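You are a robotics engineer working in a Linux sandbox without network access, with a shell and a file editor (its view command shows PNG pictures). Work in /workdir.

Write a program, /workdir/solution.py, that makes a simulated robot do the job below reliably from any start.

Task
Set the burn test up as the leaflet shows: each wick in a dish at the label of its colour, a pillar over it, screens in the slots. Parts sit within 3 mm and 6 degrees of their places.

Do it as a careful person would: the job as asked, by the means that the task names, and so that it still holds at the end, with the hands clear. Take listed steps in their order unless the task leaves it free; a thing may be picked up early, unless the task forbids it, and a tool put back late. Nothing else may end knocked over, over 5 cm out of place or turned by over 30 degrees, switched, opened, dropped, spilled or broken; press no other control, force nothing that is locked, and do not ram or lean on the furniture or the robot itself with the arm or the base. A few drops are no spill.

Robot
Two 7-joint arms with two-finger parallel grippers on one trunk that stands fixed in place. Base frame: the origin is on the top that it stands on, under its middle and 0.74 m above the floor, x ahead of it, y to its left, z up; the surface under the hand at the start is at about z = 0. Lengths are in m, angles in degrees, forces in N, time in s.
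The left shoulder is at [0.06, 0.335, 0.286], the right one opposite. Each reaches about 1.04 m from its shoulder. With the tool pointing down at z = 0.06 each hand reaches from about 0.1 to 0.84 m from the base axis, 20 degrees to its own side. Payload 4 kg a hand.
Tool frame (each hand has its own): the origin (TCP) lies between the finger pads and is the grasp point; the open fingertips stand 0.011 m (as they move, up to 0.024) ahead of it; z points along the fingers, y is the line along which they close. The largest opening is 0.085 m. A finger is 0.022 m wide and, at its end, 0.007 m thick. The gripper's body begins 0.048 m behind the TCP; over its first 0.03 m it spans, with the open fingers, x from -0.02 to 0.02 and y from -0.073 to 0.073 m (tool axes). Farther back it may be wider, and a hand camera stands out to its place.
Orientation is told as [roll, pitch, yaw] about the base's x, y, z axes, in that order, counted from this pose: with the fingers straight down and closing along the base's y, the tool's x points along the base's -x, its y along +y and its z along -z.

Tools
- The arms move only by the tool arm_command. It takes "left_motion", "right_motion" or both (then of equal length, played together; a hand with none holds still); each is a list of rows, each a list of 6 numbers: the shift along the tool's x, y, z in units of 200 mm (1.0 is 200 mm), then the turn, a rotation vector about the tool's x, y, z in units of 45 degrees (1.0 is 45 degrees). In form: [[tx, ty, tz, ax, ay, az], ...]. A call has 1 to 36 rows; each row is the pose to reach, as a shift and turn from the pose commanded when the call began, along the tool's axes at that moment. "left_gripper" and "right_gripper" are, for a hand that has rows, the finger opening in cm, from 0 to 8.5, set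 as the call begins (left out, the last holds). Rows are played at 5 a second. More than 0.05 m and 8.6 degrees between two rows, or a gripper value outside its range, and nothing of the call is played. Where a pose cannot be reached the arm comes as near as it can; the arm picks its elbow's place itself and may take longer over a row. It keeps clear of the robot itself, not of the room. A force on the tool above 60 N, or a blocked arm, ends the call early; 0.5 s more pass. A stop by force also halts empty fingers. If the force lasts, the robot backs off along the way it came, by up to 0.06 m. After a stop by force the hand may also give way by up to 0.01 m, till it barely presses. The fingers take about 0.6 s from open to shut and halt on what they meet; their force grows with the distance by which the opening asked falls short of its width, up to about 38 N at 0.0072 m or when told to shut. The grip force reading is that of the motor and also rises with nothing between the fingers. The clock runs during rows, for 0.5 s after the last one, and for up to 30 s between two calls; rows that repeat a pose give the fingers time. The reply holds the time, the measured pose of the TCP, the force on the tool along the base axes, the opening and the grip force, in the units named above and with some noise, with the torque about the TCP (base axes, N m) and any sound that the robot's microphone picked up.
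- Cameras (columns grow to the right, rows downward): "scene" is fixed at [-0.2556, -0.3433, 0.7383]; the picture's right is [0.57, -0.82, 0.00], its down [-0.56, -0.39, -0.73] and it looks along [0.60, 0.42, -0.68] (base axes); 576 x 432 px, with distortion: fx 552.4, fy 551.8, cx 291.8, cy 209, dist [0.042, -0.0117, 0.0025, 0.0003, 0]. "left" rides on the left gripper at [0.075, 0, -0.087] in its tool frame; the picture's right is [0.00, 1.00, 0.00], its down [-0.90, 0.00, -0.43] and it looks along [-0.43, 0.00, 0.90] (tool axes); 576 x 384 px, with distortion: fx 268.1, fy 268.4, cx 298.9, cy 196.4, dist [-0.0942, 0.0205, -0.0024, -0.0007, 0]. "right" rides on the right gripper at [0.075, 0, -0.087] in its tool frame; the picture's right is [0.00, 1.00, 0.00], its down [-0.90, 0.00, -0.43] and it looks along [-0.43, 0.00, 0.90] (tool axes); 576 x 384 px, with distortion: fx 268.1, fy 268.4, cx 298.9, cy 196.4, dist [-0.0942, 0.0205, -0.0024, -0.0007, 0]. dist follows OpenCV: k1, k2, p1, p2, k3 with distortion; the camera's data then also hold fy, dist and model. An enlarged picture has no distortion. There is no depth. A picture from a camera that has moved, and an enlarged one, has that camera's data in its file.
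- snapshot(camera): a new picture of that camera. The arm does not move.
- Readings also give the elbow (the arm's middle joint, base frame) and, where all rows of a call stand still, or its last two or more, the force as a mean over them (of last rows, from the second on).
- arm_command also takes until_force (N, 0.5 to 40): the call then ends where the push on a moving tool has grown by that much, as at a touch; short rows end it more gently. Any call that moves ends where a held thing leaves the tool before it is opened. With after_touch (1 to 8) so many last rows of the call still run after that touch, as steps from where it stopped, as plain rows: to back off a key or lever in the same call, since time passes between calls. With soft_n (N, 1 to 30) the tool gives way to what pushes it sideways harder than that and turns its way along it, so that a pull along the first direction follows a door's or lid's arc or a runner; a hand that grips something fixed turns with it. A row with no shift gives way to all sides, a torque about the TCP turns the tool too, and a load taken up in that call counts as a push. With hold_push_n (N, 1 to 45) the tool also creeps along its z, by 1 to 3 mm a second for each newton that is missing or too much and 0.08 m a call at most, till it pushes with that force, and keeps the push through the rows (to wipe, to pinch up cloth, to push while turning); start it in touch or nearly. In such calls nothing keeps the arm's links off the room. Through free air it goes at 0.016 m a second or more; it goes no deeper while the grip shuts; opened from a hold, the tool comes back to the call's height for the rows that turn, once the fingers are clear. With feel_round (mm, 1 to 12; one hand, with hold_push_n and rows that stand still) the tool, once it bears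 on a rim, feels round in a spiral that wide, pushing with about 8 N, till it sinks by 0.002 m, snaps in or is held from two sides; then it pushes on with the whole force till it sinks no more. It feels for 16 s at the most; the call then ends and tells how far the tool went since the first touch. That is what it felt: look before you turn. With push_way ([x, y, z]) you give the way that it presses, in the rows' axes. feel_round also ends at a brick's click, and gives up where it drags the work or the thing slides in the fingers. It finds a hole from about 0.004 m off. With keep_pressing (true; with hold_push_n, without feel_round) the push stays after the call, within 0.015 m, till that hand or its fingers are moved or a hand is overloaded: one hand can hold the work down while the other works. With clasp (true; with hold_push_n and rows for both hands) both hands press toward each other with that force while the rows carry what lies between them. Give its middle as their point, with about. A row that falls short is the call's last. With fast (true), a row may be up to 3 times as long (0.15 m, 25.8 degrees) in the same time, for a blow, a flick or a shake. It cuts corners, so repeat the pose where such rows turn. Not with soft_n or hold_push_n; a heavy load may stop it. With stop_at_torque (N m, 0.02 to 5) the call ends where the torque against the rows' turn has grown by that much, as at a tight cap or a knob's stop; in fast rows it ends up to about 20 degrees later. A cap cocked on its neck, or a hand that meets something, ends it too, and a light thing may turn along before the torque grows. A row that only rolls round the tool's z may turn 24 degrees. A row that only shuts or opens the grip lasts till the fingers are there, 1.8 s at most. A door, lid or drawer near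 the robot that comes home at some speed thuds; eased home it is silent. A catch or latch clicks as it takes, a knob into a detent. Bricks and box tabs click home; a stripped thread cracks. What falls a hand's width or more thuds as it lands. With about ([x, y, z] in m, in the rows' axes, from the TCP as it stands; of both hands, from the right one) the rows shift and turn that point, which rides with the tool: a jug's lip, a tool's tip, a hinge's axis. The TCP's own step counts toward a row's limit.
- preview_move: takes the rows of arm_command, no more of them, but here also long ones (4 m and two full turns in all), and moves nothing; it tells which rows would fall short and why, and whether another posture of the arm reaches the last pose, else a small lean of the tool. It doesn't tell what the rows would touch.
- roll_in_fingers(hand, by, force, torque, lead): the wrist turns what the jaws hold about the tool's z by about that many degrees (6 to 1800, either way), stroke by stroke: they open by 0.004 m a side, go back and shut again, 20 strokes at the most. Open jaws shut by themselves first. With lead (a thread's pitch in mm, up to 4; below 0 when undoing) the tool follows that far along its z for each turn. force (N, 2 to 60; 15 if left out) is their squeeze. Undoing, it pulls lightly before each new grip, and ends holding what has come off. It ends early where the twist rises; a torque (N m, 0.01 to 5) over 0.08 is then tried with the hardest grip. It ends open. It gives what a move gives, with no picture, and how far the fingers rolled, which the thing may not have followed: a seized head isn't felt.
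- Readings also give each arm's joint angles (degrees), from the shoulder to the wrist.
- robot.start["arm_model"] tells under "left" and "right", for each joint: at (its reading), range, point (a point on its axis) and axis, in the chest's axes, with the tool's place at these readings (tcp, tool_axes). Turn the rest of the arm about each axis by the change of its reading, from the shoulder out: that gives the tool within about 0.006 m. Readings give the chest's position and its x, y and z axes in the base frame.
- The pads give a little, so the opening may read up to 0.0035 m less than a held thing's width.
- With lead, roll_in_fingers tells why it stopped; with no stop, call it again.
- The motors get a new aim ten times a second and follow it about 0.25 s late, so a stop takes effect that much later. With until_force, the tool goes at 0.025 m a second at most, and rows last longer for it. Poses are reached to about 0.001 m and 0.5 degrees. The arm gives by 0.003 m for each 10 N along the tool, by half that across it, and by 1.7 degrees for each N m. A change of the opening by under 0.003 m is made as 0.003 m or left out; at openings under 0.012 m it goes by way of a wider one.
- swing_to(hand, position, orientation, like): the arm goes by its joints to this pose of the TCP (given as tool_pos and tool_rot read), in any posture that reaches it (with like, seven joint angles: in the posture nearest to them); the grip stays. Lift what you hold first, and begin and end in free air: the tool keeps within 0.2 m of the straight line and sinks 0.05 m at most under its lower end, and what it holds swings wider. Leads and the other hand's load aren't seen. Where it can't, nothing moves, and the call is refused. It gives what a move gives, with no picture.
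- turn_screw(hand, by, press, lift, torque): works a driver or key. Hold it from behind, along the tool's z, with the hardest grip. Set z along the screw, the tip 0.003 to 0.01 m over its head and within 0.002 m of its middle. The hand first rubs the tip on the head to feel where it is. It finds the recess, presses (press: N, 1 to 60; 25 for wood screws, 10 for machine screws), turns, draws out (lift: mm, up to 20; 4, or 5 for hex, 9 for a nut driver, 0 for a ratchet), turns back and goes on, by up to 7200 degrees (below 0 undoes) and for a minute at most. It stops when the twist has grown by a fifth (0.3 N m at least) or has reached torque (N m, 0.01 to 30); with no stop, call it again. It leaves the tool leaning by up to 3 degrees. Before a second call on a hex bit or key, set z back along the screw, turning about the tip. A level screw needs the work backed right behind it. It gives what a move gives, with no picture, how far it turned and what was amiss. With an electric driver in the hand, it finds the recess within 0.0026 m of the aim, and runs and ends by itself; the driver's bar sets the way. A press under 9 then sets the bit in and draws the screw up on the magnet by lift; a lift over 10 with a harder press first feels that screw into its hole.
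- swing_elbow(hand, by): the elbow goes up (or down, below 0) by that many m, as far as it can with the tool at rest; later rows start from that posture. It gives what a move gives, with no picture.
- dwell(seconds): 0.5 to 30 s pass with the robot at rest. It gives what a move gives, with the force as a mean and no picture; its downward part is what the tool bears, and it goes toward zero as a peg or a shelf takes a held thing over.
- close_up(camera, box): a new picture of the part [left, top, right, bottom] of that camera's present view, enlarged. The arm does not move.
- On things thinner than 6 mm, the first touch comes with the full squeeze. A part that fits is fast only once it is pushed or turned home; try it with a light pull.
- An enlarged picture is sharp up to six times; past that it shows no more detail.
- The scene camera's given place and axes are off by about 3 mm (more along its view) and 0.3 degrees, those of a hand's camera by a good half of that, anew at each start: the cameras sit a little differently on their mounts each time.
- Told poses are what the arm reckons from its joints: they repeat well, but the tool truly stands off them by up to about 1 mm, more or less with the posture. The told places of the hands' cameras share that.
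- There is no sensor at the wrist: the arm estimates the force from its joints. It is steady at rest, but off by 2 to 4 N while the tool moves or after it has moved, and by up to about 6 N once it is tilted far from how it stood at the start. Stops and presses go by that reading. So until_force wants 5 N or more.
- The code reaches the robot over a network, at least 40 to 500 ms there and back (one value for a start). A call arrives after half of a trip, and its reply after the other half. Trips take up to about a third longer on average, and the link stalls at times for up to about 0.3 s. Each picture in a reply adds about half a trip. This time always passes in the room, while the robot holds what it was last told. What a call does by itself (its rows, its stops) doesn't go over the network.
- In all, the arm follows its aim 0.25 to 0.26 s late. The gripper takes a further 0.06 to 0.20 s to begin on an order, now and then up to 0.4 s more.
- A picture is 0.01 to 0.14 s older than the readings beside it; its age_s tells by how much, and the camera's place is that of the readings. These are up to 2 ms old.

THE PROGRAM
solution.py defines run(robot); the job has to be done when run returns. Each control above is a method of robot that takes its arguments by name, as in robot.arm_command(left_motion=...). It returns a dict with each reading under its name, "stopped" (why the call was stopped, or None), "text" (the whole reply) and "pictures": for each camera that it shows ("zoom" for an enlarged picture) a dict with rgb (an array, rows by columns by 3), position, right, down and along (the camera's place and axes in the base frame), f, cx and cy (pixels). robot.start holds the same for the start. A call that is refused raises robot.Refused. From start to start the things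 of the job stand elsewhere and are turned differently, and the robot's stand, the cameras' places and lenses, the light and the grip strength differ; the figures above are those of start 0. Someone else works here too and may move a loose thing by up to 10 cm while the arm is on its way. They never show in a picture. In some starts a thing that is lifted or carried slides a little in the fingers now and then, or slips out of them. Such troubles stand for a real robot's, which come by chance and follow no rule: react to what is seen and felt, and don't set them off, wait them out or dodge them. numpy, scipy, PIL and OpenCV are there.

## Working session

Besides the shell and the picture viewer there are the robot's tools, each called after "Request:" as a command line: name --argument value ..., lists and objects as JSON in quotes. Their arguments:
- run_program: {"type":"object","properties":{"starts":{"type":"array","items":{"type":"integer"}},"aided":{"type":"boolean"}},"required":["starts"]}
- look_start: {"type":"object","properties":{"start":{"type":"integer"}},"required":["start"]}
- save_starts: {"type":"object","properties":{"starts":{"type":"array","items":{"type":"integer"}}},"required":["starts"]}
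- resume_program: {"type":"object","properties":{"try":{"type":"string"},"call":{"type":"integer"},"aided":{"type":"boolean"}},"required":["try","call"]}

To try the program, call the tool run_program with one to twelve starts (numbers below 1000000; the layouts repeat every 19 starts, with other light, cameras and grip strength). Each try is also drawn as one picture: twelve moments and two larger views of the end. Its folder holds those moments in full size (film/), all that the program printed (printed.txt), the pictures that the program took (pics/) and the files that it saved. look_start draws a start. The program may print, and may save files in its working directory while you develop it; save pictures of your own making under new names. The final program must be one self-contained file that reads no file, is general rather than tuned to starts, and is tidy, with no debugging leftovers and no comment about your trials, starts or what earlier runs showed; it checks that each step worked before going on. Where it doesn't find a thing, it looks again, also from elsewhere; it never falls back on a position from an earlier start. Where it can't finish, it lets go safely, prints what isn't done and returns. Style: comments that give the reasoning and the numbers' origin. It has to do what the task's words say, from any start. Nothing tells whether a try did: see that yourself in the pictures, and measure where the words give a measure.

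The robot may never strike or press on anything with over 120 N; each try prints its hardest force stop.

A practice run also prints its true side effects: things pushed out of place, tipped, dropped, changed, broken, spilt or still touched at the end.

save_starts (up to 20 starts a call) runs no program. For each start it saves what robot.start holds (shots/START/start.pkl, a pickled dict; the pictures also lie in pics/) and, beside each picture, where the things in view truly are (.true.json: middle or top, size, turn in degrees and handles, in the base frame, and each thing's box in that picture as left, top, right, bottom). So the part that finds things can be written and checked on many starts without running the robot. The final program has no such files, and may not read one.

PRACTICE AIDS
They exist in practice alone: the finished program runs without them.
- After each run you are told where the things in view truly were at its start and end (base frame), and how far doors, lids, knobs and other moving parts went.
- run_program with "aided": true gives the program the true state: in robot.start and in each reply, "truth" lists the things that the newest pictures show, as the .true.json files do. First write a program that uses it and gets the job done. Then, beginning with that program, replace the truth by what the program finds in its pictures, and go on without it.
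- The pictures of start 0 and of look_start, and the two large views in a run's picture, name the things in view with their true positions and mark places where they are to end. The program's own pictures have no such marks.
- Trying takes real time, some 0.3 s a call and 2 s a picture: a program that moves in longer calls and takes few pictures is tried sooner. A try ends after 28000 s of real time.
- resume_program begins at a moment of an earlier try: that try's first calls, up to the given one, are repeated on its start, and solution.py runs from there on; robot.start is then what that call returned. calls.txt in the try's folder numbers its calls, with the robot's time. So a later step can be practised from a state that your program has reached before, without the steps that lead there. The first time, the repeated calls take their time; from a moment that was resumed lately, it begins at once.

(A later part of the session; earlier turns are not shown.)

```bash
cd /workdir; cat src/g_job.py
```

```text
# ---------------------------------------------------------------------------------------------
# The job
# ---------------------------------------------------------------------------------------------
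# Where the hands take their survey pictures, above all things.
SURVEY_HEIGHT = 0.32
SWEEPS = {"left": [(0.44, 0.48), (0.44, 0.30), (0.33, 0.26), (0.22, 0.30), (0.22, 0.48), (0.33, 0.52)],
          "right": [(0.44, -0.16), (0.44, 0.02), (0.33, 0.08), (0.22, 0.04), (0.22, -0.14), (0.33, -0.18)]}
TOUCH = 7  # N; the force reading is off by up to 4 N while the arm moves
# How far short of its seat a part may be let go. A dish has only 0.6 mm of play, but one that rests
# on the recess's rim, 9 mm up, tips in when it is free. A wick that misses its seat stays 3 mm up,
# a screen that misses its slot 15 mm.
SHORT = {"dish": 10 * MM, "wick": 1.3 * MM, "pillar": 3.5 * MM, "screen": 10 * MM}
# Where the tries to seat a part aim: picture and arm together are off by up to about 1.5 mm.
AIMS = np.array([(0, 0, 0), (0.5, 0.6, 0), (-0.5, -0.6, 0), (-1, 0.6, 0), (1, -0.6, 0), (0, 1.3, 0), (0, -1.3, 0)]) * MM
# The seats themselves keep a part within the task's 3 mm and 6 degrees: the loosest, a slot, lets a
# screen lean by 3.6 degrees, which moves its middle by 2.4 mm, and the pictures add up to 1.5 mm.
# A part that has missed its seat stands over 3 mm too high or leans by 6 degrees or more.
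MOST_ASIDE, MOST_UP, MOST_TILT = 4 * MM, 3 * MM, 5
MOST_TROUBLES, MOST_MOVES = 14, 35


def box_round(part, margin):
    points = HULLS[part.kind]
    return place(part.pose, corners(points.min(axis=0) - margin, points.max(axis=0) + margin))


def sits(part, goal):
    """Whether a part is at its place; a screen may face either way."""
    off = part.middle - goal.middle
    turned = angle_between(part.pose[:3, 0], goal.pose[:3, 0]) if part.kind == "screen" else 0
    return (part.name == goal.name and np.hypot(*off[:2]) < MOST_ASIDE and abs(off[2]) < MOST_UP
            and max(tilt_of(part.pose), min(turned, 180 - turned)) < MOST_TILT)


class Job:
    def __init__(self, robot):
        self.robot, self.arms = robot, [Arm(robot, hand) for hand in HANDS]
        self.room, self.slabs, self.outline = None, {}, None
        # Seats are parts in the slab's frame, in the order of the leaflet.
        self.seats, self.filled, self.loose = [], set(), []
        self.misses = []  # where a part was looked or reached for in vain
        self.surveys = self.moves = 0

    # What is known
    def on_slab(self, seat, slab=None):
        return Part(seat.kind, (self.slabs["left"] if slab is None else slab) @ seat.pose, seat.colour)

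    def open_seats(self, kind=None):
        return [seat for seat in self.seats if seat not in self.filled and kind in (None, seat.kind)]

    def space(self, arm, without=None, other_at=None):
        """The room for an arm, with the other hand at that pose or else parked."""
        parts = [part for part in self.loose if part is not without] + [self.on_slab(seat) for seat in self.filled]
        other = self.other(arm)
        return Space(self.room, arm, other.spheres(other.park if other_at is None else other_at), parts)

    def spaces(self, without):
        return [self.space(arm, without) for arm in self.arms]

    def other(self, arm):
        return self.arms[arm is self.arms[0]]

    def travel(self, arm, goal):
        """Takes an open hand to a pose."""
        route = self.space(arm, other_at=self.other(arm).tool).route(goal)
        if not route:
            raise Trouble(f"the {arm.hand} arm finds no free way")
        start, end, like = route
        if start[2, 3] > arm.aim[2, 3]:
            arm.move([start])
        arm.swing(end, like)
        if end[2, 3] > goal[2, 3]:
            arm.move([goal])

    def make_way_for(self, arm):
        other = self.other(arm)
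        if not other.parked:
            self.travel(other, other.park)

    # Looking
    def sweep(self, arm):
        """Wide pictures of the arm's half of the table; each new survey looks from other sides."""
        heading, views = (0, 40, -40)[self.surveys % 3], []
        poses = [upright_tool((x, y, SURVEY_HEIGHT), heading) for x, y in SWEEPS[arm.hand]]
        arm.follow([raised(arm.aim, SURVEY_HEIGHT)], **{f"{arm.hand}_gripper": 100 * OPEN})
        arm.swing(poses[0], arm.posture(poses[0]))
        for pose in poses:
            arm.follow([pose])
            views.append(arm.look())
        arm.follow([arm.park])
        return views

    def circle(self, arm, point):
        """Takes the hand to three sides of a point, above all parts. Yields a wide picture from each."""
        for heading in (80, 0, -80):
            pose = upright_tool((*point[:2], SWING_HEIGHTS[0]), heading)
            if self.space(arm).route(pose):
                self.make_way_for(arm)
                self.travel(arm, pose)
                yield arm.look()

    def survey(self):
        """Finds the slab and the loose parts, and looks whether the others are still in their places."""
        views = [view for arm in sorted(self.arms, key=lambda arm: arm.parked) for view in self.sweep(arm)]
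        self.surveys += 1
        self.locate_slab(views)
        self.gather(views)
        for seat in self.open_seats():
            for part in [part for part in self.loose if sits(part, self.on_slab(seat))]:
                self.loose.remove(part)
                self.filled.add(seat)
                if seat.kind == "pillar":  # only the dish and the wick that it hides can hold it there
                    self.filled.update(other for other in self.seats if other.pose[0, 3] == seat.pose[0, 3])
        if self.exposed() and not self.inspect(self.exposed()):
            self.gather(views)
        for part in list(self.loose):
            if may_be_reversed(part) and lies(part.pose):
                self.tell_ends(part)

    def locate_slab(self, views):
        """Finds the slab, reads its labels, and calibrates each hand's camera on it."""
        found = find_slab(views)
        if not found:
            raise Trouble("the slab is not in sight")
        slab, labels = found
        if not self.seats:
            self.room, self.outline = Room(views, slab, map(Arm.column, self.arms)), slab_outline(labels)
            self.seats = [Part(kind, pose_of((x, RECESS_Y, SEATED[kind])), colour if kind == "wick" else "")
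                          for kind in ("dish", "wick", "pillar") for x, colour in zip(RECESS_X, labels)]
            self.seats += [Part("screen", pose_of((x, SLOT_Y, SEATED["screen"]), about("z", 90))) for x in SLOT_X]
        ends = np.outer([-1, 1], [SLAB_HALF[0], 0, 0])
        if not self.slabs or gap_between(place(slab, ends), place(self.slabs["left"], ends)).max() > 4 * MM:
            self.slabs = dict.fromkeys(HANDS, slab)
            for arm in self.arms:
                own = [view for view in views if view.hand == arm.hand] + list(self.circle(arm, slab[:3, 3]))
                self.slabs[arm.hand] = calibrate(own, self.outline, slab)

    def gather(self, views):
        """Finds a loose part for each open seat. What was twice sought in vain at its spot comes last."""
        def doubts(part):
            return sum(gap_between(miss, part.middle) < 20 * MM for miss in self.misses) // 2

        def chosen(found, seats):
            wanted, parts = [seat.colour for seat in seats], []
            for part in sorted(found, key=doubts):
                known = [other for other in placed + parts if other.kind == part.kind and other.colour == part.colour]
                if part.colour in wanted and all(gap_between(other.middle, part.middle) > 15 * MM for other in known):
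                    wanted.remove(part.colour)
                    parts.append(part)
            return parts

        self.loose, placed = [], [self.on_slab(seat) for seat in self.filled]
        for kind in HALF:
            seats = self.open_seats(kind)
            found = find_parts(kind, views, self.room) if seats else []
            parts = chosen(found, seats)
            if len(parts) < len(seats) or any(map(doubts, parts)):
                parts = chosen(found + find_strays(kind, views, self.room), seats)
            self.loose += parts
        self.room.furnish(self.slabs["left"], self.loose)
        self.loose = [self.room.rested(part) for part in self.loose]

    def tell_ends(self, part):
        """Looks at one end of a lying pillar or dish from about 45 degrees, to see which end it is."""
        heading = np.degrees(np.arctan2(part.pose[1, 2], part.pose[0, 2]))
        poses = [upright_tool(part.middle + about("z", way) @ [0.14, 0, 0.12], way)
                 for way in heading + np.array([0, 30, -30, 180, 150, 210])]
        for space, pose in sorted(itertools.product(map(self.space, self.arms), poses),
                                  key=lambda option: option[0].cost(option[1], hand_boxes(OPEN, OPEN))):
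            if space.route(pose):
                self.make_way_for(space.arm)
                self.travel(space.arm, pose)
                part.pose = self.sighted(part, space.arm.look(box_round(part, 8 * MM))).pose
                return

    def slab_in(self, views, hidden_by=()):
        """The slab as one hand sees it just now. Only its part in the pictures is exact."""
        known = self.slabs[views[0].hand]
        slab, edges = fit(self.outline, known, views, (1.5, 1.5, 0.3, 0, 0, 0.3), known[:3, 3], hidden_by=hidden_by)
        if score_of(edges) < 0.3:
            raise Trouble("the slab is not where it was")
        return slab

    def sighted(self, part, view):
        """The part as a close picture shows it. What rests flat has a known height and tilt."""
        flat = tilt_of(part.pose) < 1 or lies(part.pose)
        seen, score = refit(part, [view], (3, 3, 0.7, 0.7, 0.7, 2) if flat else (3, 3, 2, 2, 2, 2))
        if score < SEEN_FREE:
            seen, score = refit(seen, [view], (6, 6, 3, 3, 3, 5))
        if score < SEEN_FREE:
            self.misses.append(part.middle)
            raise Trouble(f"the {part.name} is not where it was")
        return right_way_round(seen, view) if may_be_reversed(seen) else seen

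    def exposed(self):
        """The filled seats but for those whose dish or wick a pillar hides, and holds."""
        pillars = [part for part in self.loose + [self.on_slab(seat) for seat in self.filled] if part.kind == "pillar"]
        return [seat for seat in self.seats if seat in self.filled and not (seat.kind in ("dish", "wick") and any(
            gap_between(self.on_slab(seat).middle[:2], pillar.middle[:2]) < 10 * MM for pillar in pillars))]

    def close_look(self, arm, seat):
        """A picture of a seat's part, without what the parts on the camera's side of it hide."""
        view = arm.look(box_round(self.on_slab(seat), 8 * MM))
        eye = place(inverse(self.slabs["left"]), view.camera[:3, 3])
        for other in self.filled:
            if (other.pose[0, 3] - seat.pose[0, 3]) * (eye[0] - other.pose[0, 3]) > 0:
                view.cover(view.clear, box_round(self.on_slab(other), 4 * MM))
        return view

    def inspect(self, seats, first=None):
        """Looks at filled seats from several sides, as one picture hardly shows a lean toward the
        camera. A part that is askew becomes loose again. Returns whether none is missing."""
        middle = np.mean([self.on_slab(seat).middle for seat in seats], axis=0)
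        # An arm reaches best at about 0.4 m from its shoulder.
        arms = sorted(self.arms, key=lambda arm: abs(gap_between(arm.model_points[0], middle) - 0.4))
        for arm in [first, self.other(first)] if first else arms:
            shots = [[wide] + [self.close_look(arm, seat) for seat in seats] for wide in self.circle(arm, middle)]
            if len(shots) >= 2:
                break
        else:
            raise Trouble("there is no free way to look at the slab")
        wides, *closes = zip(*shots)
        slab, all_there = self.slab_in(wides), True
        for seat, views in zip(seats, closes):
            goal = self.on_slab(seat, slab)
            pose, edges = fit(outline_of(goal), goal.pose, views, (2, 2, 2, 5, 5, 1), goal.pose[:3, 3])
            seen, there = Part(goal.kind, pose, goal.colour), bool(score_of(edges) > SEEN_PARTLY)
            if there and seat.kind == "pillar":
                seen = right_way_round(seen, views[0])
            if not (there and sits(seen, goal)):
                print(f"A {seat.name} is {'askew' if there else 'not at its place'}.")
                self.filled.remove(seat)
                self.loose += [seen] * there
                all_there &= there
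        return all_there

    # Handling
    def take(self, plan, seen):
        """Grips the part where it has just been seen."""
        arm, grip = plan.arm, plan.grip
        plan.source = seen.pose @ inverse(plan.part.pose) @ plan.source
        grasp = grasp_of(self.room, plan.part, plan.source, plan.lean)
        plan.grasp = plan.grasp if grasp is None else grasp
        pick = plan.source @ plan.grasp
        arm.move([backed(pick)], **{f"{arm.hand}_gripper": 100 * grip.wide})
        if plan.part.fallen or lies(seen.pose) and seen.kind == "wick":
            # It may lie only 3 mm high, and the arm's height is only good to 1 mm: feel for the ground,
            # down to 3 mm under the part. Next to cloth the plan has kept the pads a few mm too high.
            # Then rise by 0.5 mm, and by as much as the fingertips advance when they close.
            advance = tip_of(grip.width) - tip_of(grip.wide)
            pads, under = place(pick, box_points(grip.boxes[TIPS])), place(seen.pose, HULLS[seen.kind])[:, 2].min()
            way = np.clip(pads[..., 2].min() - under, FLOOR, 8 * MM) + 3 * MM + advance
            arm.move([shifted(pick, 2 * MM * UP)], step=0.005, until_force=TOUCH + 3)
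            arm.follow([shifted(pick, -way * UP)], step=0.6 * MM, until_force=TOUCH)
            arm.move([shifted(pick, (arm.tool[2, 3] - pick[2, 3] + 0.5 * MM + advance) * UP)])
        else:
            arm.move([pick], step=0.005, until_force=TOUCH + 3)
        plan.grasp = inverse(plan.source) @ arm.tool
        arm.grip(grip.shut)
        if not self.holds(plan):
            self.misses.append(seen.middle)
            raise Trouble(f"the fingers missed the {seen.name}")

    @staticmethod
    def holds(plan):
        """Empty fingers reach the opening asked; the pads give by up to 3.5 mm."""
        return plan.grip.shut + 1.2 * MM < plan.arm.gap < plan.grip.width + 2.5 * MM

    def measure(self, plan, target):
        """Updates the grasp from a picture of the held part over its seat, and returns the target
        as that picture shows it."""
        arm = plan.arm
        held = Part(plan.part.kind, arm.tool @ inverse(plan.grasp), plan.part.colour)
        round_seat = target[:3, 3] + corners((-0.05, -0.05, 0.01), (0.05, 0.05, 0.01))
        view = arm.look(np.vstack([box_round(held, 5 * MM), round_seat]))
        held.pose = view.tool @ inverse(plan.grasp)
        held, score = in_fingers(held, view)
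        if not self.holds(plan) or score < SEEN_PARTLY:
            raise Trouble(f"the {held.name} is not in the fingers as it was")
        plan.grasp = inverse(held.pose) @ view.tool
        slab = self.slab_in([view], [place(held.pose, HULLS[held.kind])])
        return slab @ inverse(self.slabs["left"]) @ plan.target

    def lower(self, plan, target):
        """Lets the part down by touch, to 2 mm past the target. Returns how high it stays over that."""
        arm = plan.arm
        way = (arm.tool @ inverse(plan.grasp))[2, 3] - target[2, 3] + 2 * MM
        arm.follow([shifted(arm.aim, -way * UP)], step=max(way / 35, 1.5 * MM), until_force=TOUCH)
        return (arm.tool @ inverse(plan.grasp))[2, 3] - target[2, 3]

    def hook_in(self, plan, target):
        """The slot has no chamfer and less play than the arm strays by. So one corner goes in first,
        6 mm deep. It is slid 1.5 mm further than the slot's end lets it (about 4 N), and the screen is
        stood up about it, guided by the walls. Returns whether all that went freely."""
        if self.lower(plan, corner_first(target, 4 * MM)) > 0.5 * MM:
            return False
        way = [corner_first(target, 6 * MM, -2 * MM, lean) for lean in (12, 9, 6, 3, 0)]
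        return not plan.arm.follow(way @ plan.grasp, step=2 * MM, until_force=2 * TOUCH)

    def seat(self, plan):
        """Brings the held part from over its seat into it. Each new try aims a little to one side."""
        arm, kind, target = plan.arm, plan.part.kind, plan.target
        for aim in AIMS:
            for _ in range(2):
                target = self.measure(plan, target) @ pose_of(aim)
                arm.move([poised(kind, target) @ plan.grasp], until_force=2 * TOUCH)
            if (kind != "screen" or self.hook_in(plan, target)) and self.lower(plan, target) < SHORT[kind]:
                return
            arm.move([raised(arm.aim, (poised(kind, target) @ plan.grasp)[2, 3] + 5 * MM)])
        raise Trouble(f"the {plan.part.name} does not go in")

    def put_back(self, plan):
        """Takes a held part back along its way and sets it down where it came from, or below that."""
        arm = plan.arm
        self.make_way_for(arm)
        nearest = np.argmin([gap_between(pose[:2, 3], arm.tool[:2, 3]) for pose in plan.carry])
        arm.follow([*plan.carry[nearest::-1], shifted(plan.source, 20 * MM * UP) @ plan.grasp], until_force=TOUCH + 8)
        over_ground = self.room.clearance(place(plan.source, HULLS[plan.part.kind])).min()
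        self.lower(plan, shifted(plan.source, -max(over_ground, 0) * UP))

    def release(self, plan, back=HOVER):
        """Opens at rest, draws back along the fingers, and opens wide to clear the camera's view."""
        plan.arm.grip(plan.grip.wide)
        plan.arm.follow([backed(plan.arm.aim, back)], step=0.015)
        plan.arm.grip(OPEN)

    def transfer(self, plan, seats, giver=None):
        """Takes a part from where it lies, or from the hand that follows the plan giver, to its goal:
        one of the seats, a station or the other hand. Then looks how it ended up."""
        arm, seat = plan.arm, seats.get(plan.goal)
        if not giver:
            self.make_way_for(arm)
        self.travel(arm, backed(plan.source @ plan.grasp))
        seen = self.sighted(plan.part, arm.look(box_round(plan.part, 8 * MM)))
        if angle_between(seen.pose[:3, 2], plan.part.pose[:3, 2]) > 15:
            if giver:
                raise Trouble("the screen has turned in the fingers")
            plan.part.pose = seen.pose  # the next step plans anew
            return
        try:
            self.take(plan, seen)
            if giver:
                self.release(giver, WITHDRAWN)
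                self.make_way_for(arm)
            # The arm follows late and would cut the corner, so it waits two rows at the top of the lift.
            arm.move(plan.carry[:1] * 2 + plan.carry, step=0.025, turn=6)
            if plan.onward:
                arm.move([plan.target @ plan.grasp])
                self.loose[self.loose.index(plan.part)] = plan.goal
                self.transfer(plan.onward, seats, plan)
                return
            if seat:
                self.seat(plan)
            else:
                arm.move([shifted(plan.target, 12 * MM * UP) @ plan.grasp])
                self.lower(plan, plan.target)
        except (Trouble, self.robot.Refused):
            if self.holds(plan):
                self.put_back(plan)
            if arm.gap < OPEN - 2 * MM:
                self.release(plan)
            raise
        self.release(plan)
        self.loose.remove(plan.part)
        if seat:
            self.filled.add(seat)
            if not self.inspect([seat], arm):
                raise Trouble(f"the {seat.name} is lost")
        else:
            put = Part(plan.goal.kind, plan.target, plan.goal.colour)
            self.loose.append(self.room.rested(self.sighted(put, arm.look(box_round(put, 15 * MM)))))

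    def step(self):
        """Moves one part of the kind that is due. What has fallen on the slab and may hide or pin
        a part that comes before it is cleared away first."""
        kind = self.open_seats()[0].kind
        for part in self.loose:
            if np.all(np.abs(place(inverse(self.slabs["left"]), part.middle)[:2]) < SLAB_HALF):
                if part.fallen:
                    kind = part.kind
                elif part.kind == "pillar" or part.kind == "wick" and kind == "dish":
                    plan = aside_plan(self.spaces, part)
                    if plan:
                        self.transfer(plan, {})
                        return self.survey()
        seats = {self.on_slab(seat): seat for seat in self.open_seats(kind)}
        parts = [part for part in self.loose if part.kind == kind]
        if not parts:
            raise Trouble(f"a {self.open_seats(kind)[0].name} is not in sight")
        plan = next_plan(self.spaces, parts, list(seats))
        if not plan:
            self.misses += [part.middle for part in parts]
            raise Trouble(f"there is no free way to move a {kind}")
        return self.transfer(plan, seats)

    def work(self):
        self.survey()
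        while self.open_seats() and self.moves < MOST_MOVES:
            self.moves += 1
            self.step()
            if not self.open_seats():
                self.inspect(self.exposed())


def run(robot):
    job = Job(robot)
    for _ in range(MOST_TROUBLES):
        try:
            job.work()
            break
        except (Trouble, robot.Refused) as trouble:
            print(f"Trouble: {trouble}")
    for arm in job.arms:
        arm.follow([raised(arm.aim, SURVEY_HEIGHT)])
    if job.seats and not job.open_seats():
        print("The burn test is set up.")
    else:
        print("Not done:", ", ".join(seat.name for seat in job.open_seats()) or "all of it")
```

```bash
cd /workdir; cat src/c_find.py; cat dev/tv.py; cat dev/ends.py
```

```text
# ---------------------------------------------------------------------------------------------
# Finding the things in the survey pictures
# ---------------------------------------------------------------------------------------------
# Plans of the table: cell [row, column] lies at x = PLAN_X + row * CELL, y = PLAN_Y + column * CELL.
CELL, PLAN_X, PLAN_Y, PLAN_SHAPE = 2 * MM, -0.02, -0.46, (350, 640)
# The evidence from which a part counts as seen: between what real parts get and what cloth, wood
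# grain or print get. A close picture of a free part shows more; fingers or its seat hide some of it.
SEEN, SEEN_FREE, SEEN_PARTLY = {"dish": 0.41, "wick": 0.45, "pillar": 0.57, "screen": 0.48}, 0.48, 0.4
# Rings on a part's end, and the jump in log brightness across them from which it is the hollow end.
# A pillar's plain top gives up to 0.08, its funnel 0.19 or more.
ENDS = {"pillar": (np.array([5, 7, 9, 11]) * MM, 0.13), "dish": (np.array([4, 13, 22]) * MM, 0.065)}


def cell_point(row, column, z):
    return np.stack(np.broadcast_arrays(PLAN_X + row * CELL, PLAN_Y + column * CELL, z), -1)


def cell_of(points):
    index = np.rint((points[..., :2] - [PLAN_X, PLAN_Y]) / CELL).astype(int)
    return np.clip(index[..., 0], 0, PLAN_SHAPE[0] - 1), np.clip(index[..., 1], 0, PLAN_SHAPE[1] - 1)


def balanced(view):
    """Log colours with the table at zero: it is grey and fills most of a survey picture."""
    greyish = np.abs(view.log - view.log.mean(axis=2, keepdims=True)).max(axis=2) < 0.22
    return view.log - np.median(view.log[greyish & (view.clear > 0)], axis=0)


def plan_of(views, cues, z):
    """The mean of one cue picture per view on the plane at height z. What really lies at that
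    height falls on the same cells from all views; the rest is smeared out."""
    total, count = 0, 0
    for view, cue in zip(views, cues):
        lens = np.array([[view.f, 0, view.centre[0]], [0, view.f, view.centre[1]], [0, 0, 1]])
        cells = np.array([[0, CELL, PLAN_X], [CELL, 0, PLAN_Y], [0, 0, z], [0, 0, 1]])
        seen = view.clear.astype(np.float32)[..., None]
        both = cv2.warpPerspective(np.dstack([cue, np.ones_like(seen)]).astype(np.float32) * seen,
                                   lens @ inverse(view.camera)[:3] @ cells, PLAN_SHAPE[::-1],
                                   flags=cv2.INTER_LINEAR | cv2.WARP_INVERSE_MAP)
        total, count = total + both[..., :-1], count + both[..., -1:]
    return np.squeeze(total / np.maximum(count, 2))


def blobs(plan, z, radius, most):
    """The middles of the most marked patches of about that radius in a plan."""
    size = radius / CELL
    marked = cv2.GaussianBlur(plan, (0, 0), 0.5 * size) - cv2.GaussianBlur(plan, (0, 0), 1.2 * size)
    rows, columns = np.nonzero((marked == ndimage.maximum_filter(marked, int(1.5 * size))) & (marked > 0.05))
    best = np.argsort(-marked[rows, columns])[:most]
    return cell_point(rows[best], columns[best], z)


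def bars(plan, z, half, most, headings, apart=0.03, frame=0):
    """The poses (x along the bar) at which a rectangle covers the most marked cells of a plan.
    With a frame's width, only the frame is to be marked, and what lies in it blank."""
    reach = int(np.hypot(*half) / CELL) + 1
    offsets = np.stack(np.mgrid[-reach:reach + 1, -reach:reach + 1], -1) * CELL
    cover = []
    for heading in headings:
        depth = half - np.abs(offsets @ about("z", heading)[:2, :2])
        outer, inner = (np.clip((depth - inset) / CELL + 0.5, 0, 1).prod(axis=2) for inset in (0, frame))
        kernel = (outer - inner) / (outer - inner).sum() - inner / inner.sum() if frame else outer / outer.sum()
        cover.append(cv2.filter2D(plan.astype(np.float32), -1, kernel, borderType=cv2.BORDER_CONSTANT))
    best, heading = np.max(cover, axis=0), np.take(headings, np.argmax(cover, axis=0))
    peaks = best == ndimage.maximum_filter(best, int(2 * apart / CELL))
    rows, columns = np.nonzero(peaks & (best > (0.1 if frame else 0.4)))
    order = np.argsort(-best[rows, columns])[:most]
    return [pose_of(cell_point(row, column, z), about("z", heading[row, column]))
            for row, column in zip(rows[order], columns[order])]


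def thin(cue, level):
    """0 to 1 where a cue stands out by level in a line of under 11 pixels."""
    ridge = cv2.morphologyEx(cue.astype(np.float32), cv2.MORPH_TOPHAT, np.ones((11, 11), np.uint8))
    return cv2.dilate(np.clip(ridge / level - 0.4, 0, 1), np.ones((3, 3), np.uint8))


def streaks(volume, heights, axes, length, most):
    """Middle and direction of the best marked straight runs of that length in a stack of plans."""
    seeds = np.argwhere(volume > 0.5)
    seeds = seeds[::len(seeds) // 5000 + 1]
    pitches = [heights[1] - heights[0], CELL, CELL]
    runs = np.linspace(-0.5, 0.5, 13)[:, None, None] * length * axes[:, [2, 0, 1]] / pitches
    reach = int(np.abs(runs).max()) + 2
    padded = np.pad(volume, reach)
    strides = np.array(padded.strides) // padded.itemsize
    starts = (seeds + reach) @ strides
    marks = sum(padded.ravel()[starts[:, None] + steps] for steps in np.rint(runs).astype(int) @ strides)
    middles, best = cell_point(seeds[:, 1], seeds[:, 2], heights[seeds[:, 0]]), marks.max(axis=1) / len(runs)
    for _ in range(most):
        if best.max(initial=0) > 0.4:
            seed = np.argmax(best)
            best[gap_between(middles, middles[seed]) < 15 * MM] = 0
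            yield middles[seed], axes[np.argmax(marks[seed])]


def views_of(points, views):
    """The views that show these points; those of one hand if it has three, as the arms differ by 1 mm."""
    showing = [view for view in views if view.shows(view.project(points)[0]).all()]
    own = max(([view for view in showing if view.hand == hand] for hand in HANDS), key=len)
    return own if len(own) >= 3 else showing


def find_slab(views):
    """The slab's pose and the colours of its labels from -x to +x, or None."""
    hues = [balanced(view) @ np.array(list(HUES.values())).T for view in views]
    plans = plan_of(views, [np.clip(hue - 0.3, 0, 0.4) / 0.4 for hue in hues], SLAB_TOP)
    spots = {colour: blobs(plans[..., i].copy(), SLAB_TOP, 15 * MM, 8) for i, colour in enumerate(HUES)}
    best, best_score = None, 0.45
    for labels in itertools.permutations(HUES):
        for first, middle, last in itertools.product(*(spots[colour] for colour in labels)):
            # A blob may lie anywhere along its 60 mm label.
            if abs(gap_between(first, last) - 0.2) > 0.05 or gap_between((first + last) / 2, middle) > 0.04:
                continue
            along = unit(last - first)
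            turn = np.column_stack([along, np.cross(UP, along), UP])
            pose = pose_of((first + middle + last) / 3 - turn @ [0, LABEL_Y, SLAB_TOP], turn)
            showing = views_of(middle, views)
            pose, edges = fit(slab_outline(labels), pose, showing, (12, 4, 0, 0, 0, 2), pose[:3, 3], turn)
            if score_of(edges) > best_score:
                best, best_score = (pose, labels), score_of(edges)
    return best


def posed(kind, middle, axis, colour=""):
    return Part(kind, pose_of(middle - axis * HEIGHT[kind] / 2, least_turn(UP, axis)), colour)


def whiteness(colours):
    return np.clip(colours.min(axis=2) / 0.5, 0, 1)


def yellowness(colours):
    return np.clip((colours @ YELLOW - 0.25) / 0.35, 0, 1)


def directions(count):
    """Directions that the golden angle spreads evenly over the upper half sphere; 600 lie 6 degrees apart."""
    rise, turn = (np.arange(count) + 0.5) / count, np.arange(count) * 2.39996
    return np.column_stack([np.sqrt(1 - rise ** 2) * np.cos(turn), np.sqrt(1 - rise ** 2) * np.sin(turn), rise])


def guesses(kind, views, room):
    """Rough poses in which parts of a kind may lie, each with the spread of its error."""
    colours = [balanced(view) for view in views]
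    whites = [whiteness(c) for c in colours]
    headings = about("z", np.arange(0, 360, 30))[:, :, 0]
    if kind == "dish":
        for spot in blobs(plan_of(views, whites, 24 * MM), 18 * MM, HALF[kind], 10):
            for axis in (UP, *unit(UP + 0.3 * headings[::2])):
                yield posed(kind, spot, axis), (4, 4, 4, 7, 7, 0)
    elif kind == "pillar":
        yellows = [yellowness(c) for c in colours]
        # The top of a standing pillar may be burnt out to white.
        tops = [np.maximum(yellow, np.clip(c[..., 1] / 0.5 - 0.5, 0, 1)) for yellow, c in zip(yellows, colours)]
        for spot in blobs(plan_of(views, tops, 57 * MM), 31 * MM, HALF[kind], 24):
            yield posed(kind, spot, UP), (5, 5, 5, 2, 2, 0)
        for spot in blobs(plan_of(views, yellows, 26 * MM), 22 * MM, HALF[kind], 24):
            for axis in headings[:6]:
                yield posed(kind, spot, axis), (6, 6, 4, 3, 3, 10)
    elif kind == "wick":
        heights = np.arange(2, 92, 4) * MM
        cues = [np.dstack([thin(c @ hue, 0.2) for hue in STEM_HUES.values()]) for c in colours]
        volume = np.stack([plan_of(views, cues, z) for z in heights]) * room.bare()[..., None]
        tabs = blobs(plan_of(views, whites, 7 * MM), 40 * MM, HALF[kind], 30)
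        for i, colour in enumerate(HUES):
            for middle, axis in streaks(volume[..., i], heights, directions(600), 54 * MM, 16):
                for sign in (1, -1):
                    yield posed(kind, middle - sign * axis * 3 * MM, sign * axis, colour), (5, 5, 5, 6, 6, 6)
            for spot in tabs:
                yield posed(kind, spot, UP, colour), (3, 3, 4, 1, 1, 0)
            # A wick that lies on its tab's rim and its tip has its middle 6 mm over the ground.
            for level in np.searchsorted(heights, 5 * MM + np.array([0, BOARD_TOP, SLAB_TOP])):
                for bar in bars(volume[level, ..., i], heights[level], np.array([28, 1]) * MM, 6, range(0, 180, 6)):
                    for sign in (1, -1):
                        axis = unit(sign * bar[:3, 0] - LYING_WICK_SLOPE * UP)
                        yield posed(kind, bar[:3, 3] - 3 * MM * axis, axis, colour), (6, 6, 2, 2, 2, 3)
    else:
        top = BOARD_TOP + HEIGHT[kind]
        plan = plan_of(views, [thin(c.min(axis=2), 0.25) for c in colours], top)
        for bar in bars(plan, top, np.array([HALF[kind], MM]), 8, range(0, 180, 3), 20 * MM):
            yield Part(kind, shifted(bar, -UP * HEIGHT[kind])), (4, 4, 2, 2, 2, 2)


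def surface_cue(kind, view):
    """0 to 1 where a picture shows what such a part's surface may be: white, yellow or just plain."""
    if kind != "screen":
        return (whiteness if kind == "dish" else yellowness)(balanced(view))
    slope = np.linalg.norm(np.gradient(view.log, axis=(0, 1)), axis=0).max(axis=2)
    return cv2.erode(FAINT_EDGE ** 2 / (slope ** 2 + FAINT_EDGE ** 2), np.ones((3, 3), np.uint8))


def stray_guesses(kind, views, room):
    """Further guesses, for a part that has fallen: at any slant, and on top of other things."""
    cues, bare = [surface_cue(kind, view) for view in views], room.bare()
    for z in np.array([3, 15, 30, 50, 80] if kind == "screen" else [25, 45, 65]) * MM:
        plan = plan_of(views, cues, z)
        if kind == "screen":
            half = np.array([HALF[kind], HEIGHT[kind] / 2]) + 3 * MM
            edges = plan_of(views, [1 - cue for cue in cues], z) * bare
            for bar in bars(edges, z, half, 6, range(0, 180, 4), frame=7 * MM):
                for roll, pitch in ((0, 0), (20, 0), (-20, 0), (0, 20), (0, -20)):
                    pose = bar @ pose_of(turn=about("y", pitch) @ about("x", 90 + roll))
                    yield Part(kind, pose @ pose_of(-UP * HEIGHT[kind] / 2)), (4, 4, 6, 8, 8, 3)
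        else:
            for spot in blobs(plan * bare, z, HALF["pillar"], 8):
                for axis in directions(30):
                    yield posed(kind, spot, axis), (5, 5, 7, 10, 10, 10)


def evidence(part, edges):
    """The share of a part's outline that the pictures back; of a wick, stem and tab each."""
    if part.kind != "wick":
        return score_of(edges)
    support = edges.support()
    return np.sqrt(np.prod([support[chosen].sum() / max(chosen.sum(), 8) for chosen in (edges.tinted, ~edges.tinted)]))


def stem_contrast(part, views):
    """By how much each hue stands out along a wick's stem, against the ground 4 mm to either side."""
    stem, contrasts = place(part.pose, np.linspace(12, 64, 20)[:, None] * MM * UP), [np.zeros(3)]
    for view in views:
        side = unit(np.cross(stem - view.camera[:3, 3], part.pose[:3, 2]))
        pixels = view.project(stem + np.array([-4, 0, 4])[:, None, None] * MM * side)[0]
        left, middle, right = view.read(view.log, pixels) @ np.array(list(HUES.values())).T
        contrasts.append((middle - np.maximum(left, right))[view.shows(pixels).all(axis=0)])
    return dict(zip(HUES, np.median(np.vstack(contrasts), axis=0)))


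def right_way_round(part, view):
    """A pillar or a lying dish, turned end for end if the end that faces the camera calls for that.
    Both have one plain end, on which the brightness runs on smoothly even under a shadow. On the
    other it jumps: across the rim of the pillar's funnel, or from the dish's floor to its wall."""
    eye, top = place(inverse(part.pose), view.camera[:3, 3]), HEIGHT[part.kind]
    on_top, (radii, least_jump) = eye[2] > top / 2, ENDS[part.kind]
    rings = np.stack([ring(radius, top * on_top, 32)[:, :3] for radius in radii])
    # The outline places the rings to about 1 mm.
    tries = [view.project(place(part.pose, rings + np.array([x, y, 0]) * MM))[0]
             for x, y in itertools.product((-1, 0, 1), repeat=2)]
    if abs(unit(eye - top * on_top * UP)[2]) < 0.4 or not view.shows(np.array(tries)).all():
        return part
    # The highest difference across the rings takes slopes of the light out. Red is the least grainy in shade.
    jump = max(np.median(np.abs(np.diff(view.read(view.log, at)[..., 0], len(radii) - 1, axis=0))) for at in tries)
    # A jump within a fifth of the limit settles nothing.
    wrong = jump > 1.2 * least_jump if on_top == (part.kind == "pillar") else jump < 0.8 * least_jump
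    return posed(part.kind, part.middle, -part.pose[:3, 2]) if wrong else part


def may_be_reversed(part):
    return part.kind == "pillar" or part.kind == "dish" and lies(part.pose)


def refit(part, views, spread, axes=np.eye(3), pivot=None):
    """The part as these views show it, and the evidence for it."""
    pose, edges = fit(outline_of(part), part.pose, views, spread, part.middle if pivot is None else pivot, axes)
    return Part(part.kind, pose, part.colour), evidence(part, edges)


def ends_of(part):
    return place(part.pose, np.outer([0, HEIGHT[part.kind]], UP))


def fit_guesses(guessed, views, room):
    """The parts that two or more views bear out, the surest first, several to a spot."""
    found = []
    for guess, spread in guessed:
        showing, kind = views_of(ends_of(guess), views), guess.kind
        if len(showing) < 2 or not room.vacant(guess.middle):
            continue
        part, score = refit(guess, showing, spread)
        if score > 0.55 * SEEN[kind]:
            # A second search from there gets out of near misses, and tries the part end for end.
            again = [part]
            if may_be_reversed(part):
                again.append(posed(kind, part.middle, -part.pose[:3, 2]))
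            found += [(part, score)] + [refit(other, showing, spread) for other in again]
    return [part for part, score in sorted(found, key=lambda entry: -entry[1])
            if score > SEEN[part.kind] and room.vacant(ends_of(part)).all()]


def distinct(parts, apart):
    kept = []
    for part in parts:
        if all(gap_between(part.middle, other.middle) > apart for other in kept):
            kept.append(part)
    return kept


def find_parts(kind, views, room):
    """The parts of a kind that stand, lean or lie on the ground, the surest first."""
    found = fit_guesses(guesses(kind, views, room), views, room)
    if kind == "wick":
        found = [part for part in found if stem_contrast(part, views)[part.colour] > 0.05]
    return distinct(found, 20 * MM)


def find_strays(kind, views, room):
    """Fallen parts. From the side their outlines are plain rectangles, which many things have,
    so the surface within has to look right too."""
    def surface(part):
        inner = 0.3 * part.middle + 0.7 * place(part.pose, HULLS[kind])
        pixels = [view.project(inner)[0] for view in views]
        samples = [view.read(cue, at[None])[0][view.shows(at)] for view, cue, at in zip(views, cues, pixels)]
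        return np.concatenate(samples).mean()

    if kind == "wick":
        return []  # find_parts tries all of its slants
    cues = [surface_cue(kind, view) for view in views]
    found = fit_guesses(stray_guesses(kind, views, room), views, room)
    # The round ones are half in shade.
    return distinct((part for part in found if surface(part) > (0.7 if kind == "screen" else 0.4)), 35 * MM)


def in_fingers(part, view):
    """A held part as the view shows it, and the evidence. It can only have slid or turned in the
    plane of the pads. A slide goes downward; it is rare, so it has to fit clearly better."""
    axes, pads = view.tool[:3, :3], place(view.tool, PAD_HALF * UP)
    down = unit(axes[:, 1] * axes[2, 1] - UP)
    stayed, *slid = [refit(Part(part.kind, shifted(part.pose, slide * down), part.colour), [view],
                           (2, 0.4, 1.5, 0.5, 4, 0.5), axes, pads) for slide in np.arange(0, 20, 2.5) * MM]
    best = max(slid, key=lambda entry: entry[1])
    return best if best[1] > stayed[1] + 0.04 else stayed
# offline helpers on top of src
import glob,time,sys
exec(open('/workdir/dev/meas.py').read())
for f in sorted(glob.glob('/workdir/src/[a-g]_*.py')): exec(compile(open(f).read(),f,'exec'))
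def toolpose(v): return pose_of(v['pos'],Rotation.from_euler('xyz',v['rot'],degrees=True).as_matrix()@TOOL_DOWN)
def mkviews(d,mounts=None):
    mounts=mounts or {h:np.eye(4) for h in HANDS}; out=[]
    for v in d['views']:
        w=View(v['pic'],v['hand'],toolpose(v),v['gap'],mounts[v['hand']]); w.tag=v['tag']; w.rgb=v['pic']['rgb']; w.truth=v.get('truth'); w.gap=v['gap']; out.append(w)
    return out,mounts
def trueslab(T):
    t=[t for t in T if 'slab' in t['name']][0]; return pose_of([*t['centre'][:2],0],about('z',t['yaw']))
def yaw(P): return np.degrees(np.arctan2(P[1,0],P[0,0]))
def draw(view,outline,pose,im=None,k=1,hidden_by=()):
    im=cv2.resize(view.rgb,None,fx=k,fy=k,interpolation=cv2.INTER_CUBIC) if im is None else im
    e=find_edges(outline,pose,view,0,hidden_by)
    if len(e.points):
        for p,s in zip(view.project(e.points)[0],e.support()): cv2.circle(im,tuple(np.rint(((p+0.5)*k-0.5)*8).astype(int)),8,(0,255,255) if s>0.5 else (255,0,255),-1,cv2.LINE_AA,3)
    return im
LAB=('red','green','blue')
def calib(s):
    d=survey(s); V,M=mkviews(d); S=trueslab(d['truth']); P={}
    for h in HANDS: P[h]=calibrate([v for v in V if v.hand==h and v.tag in('cal','wide')],slab_outline(LAB),S)
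    return d,V,M,P
KIND={'drip dish':'dish','wick':'wick','pillar':'pillar','draught':'screen'}
def trueparts(T):
    out=[]
    for t in T:
        for k,kind in KIND.items():
            if k in t['name']:
                R=about('z',t['yaw']) if kind=='screen' else np.eye(3)
                p=Part(kind,pose_of(np.array(t['centre'])-UP*HEIGHT[kind]/2,R),t['name'].split()[0] if kind=='wick' else ''); p.t=t; out.append(p)
    return out
def crop(view,outline,pose,size=400,pad=1.25,hidden_by=()):
    s=outline(place(inverse(pose),view.camera[:3,3])); uv=view.project(place(pose,s[:,:3]))[0]
    c=(uv.min(0)+uv.max(0))/2; r=max((uv.max(0)-uv.min(0)).max()/2*pad,20); k=size/2/r
    A=np.array([[k,0,size/2-k*c[0]],[0,k,size/2-k*c[1]]]); im=cv2.warpAffine(view.rgb,A,(size,size),flags=cv2.INTER_CUBIC)
    e=find_edges(outline,pose,view,0,hidden_by)
    if len(e.points):
        for p,s in zip(view.project(e.points)[0],e.support()): cv2.circle(im,tuple(np.rint((A[:,:2]@p+A[:,2])*8).astype(int)),9,(0,255,255) if s>0.5 else (255,0,255),-1,cv2.LINE_AA,3)
    return im
def looks(run,only=False):
    L=pickle.load(open(f'/workdir/runs/{run}/looks.pkl','rb')); out=[]
    for i,s in enumerate(L):
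        if only and s['tag']!='sweep': continue
        p=s['pic']; p['rgb']=cv2.imdecode(p.pop('png'),1); v=View(p,s['hand'],s['tool'],s['gap'],s['mount']); v.rgb=p['rgb']; v.s=s; v.id=i; v.gap=s['gap']; out.append(v)
    return out
def show(v,k=1,which=3):
    im=cv2.resize(v.rgb,None,fx=k,fy=k,interpolation=cv2.INTER_CUBIC)
    for f in v.s['fits']: draw(v,outline_of(Part(f[0],f[which],f[1])),f[which],im,k)
    if 'slab' in v.s: draw(v,slab_outline(LAB),v.s['slab'],im,k)
    return lab(im,'%d'%v.id)
exec(open('/workdir/dev/tv.py').read())
import os
out=[]
for d in sorted(glob.glob('/workdir/runs/*/looks.pkl')):
    run=d.split('/')[-2]
    try: L=pickle.load(open(d,'rb'))
    except Exception as e: continue
    for i,s in enumerate(L):
        fs=[f for f in s.get('fits',[]) if f[0]=='pillar' and f[4] is not None]
        if s['tag']=='sweep' or not fs: continue
        P=fs[-1][3]; p=dict(s['pic']); 
        if 'png' not in p: continue
        p['rgb']=cv2.imdecode(p.pop('png'),1); v=View(p,s['hand'],s['tool'],s['gap'],s['mount'])
        eye=place(inverse(P),v.camera[:3,3]); top=HEIGHT['pillar']; on=eye[2]>top/2; el=abs(unit(eye-top*on*UP)[2])
        if el<0.3: continue
        if tilt_of(P)<20 and i%4 and not run.endswith('74'): continue
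        g=np.linspace(-20,20,81)*MM; X,Y=np.meshgrid(g,g); pts=np.stack([X,Y,X*0+top*on],-1)
        px=v.project(place(P,pts))[0]
        if not v.shows(px[15:66,15:66]).all(): continue
        out.append(dict(run=run,i=i,el=el,on=on,tilt=tilt_of(P),log=v.read(v.log,px),rgb=v.read(p['rgb'],px),tag=s['tag'],scale=v.f/np.linalg.norm(eye)*MM))
    del L
pickle.dump(out,open('/tmp/ends.pkl','wb')); print(len(out),sum(o['tilt']>60 for o in out))
```

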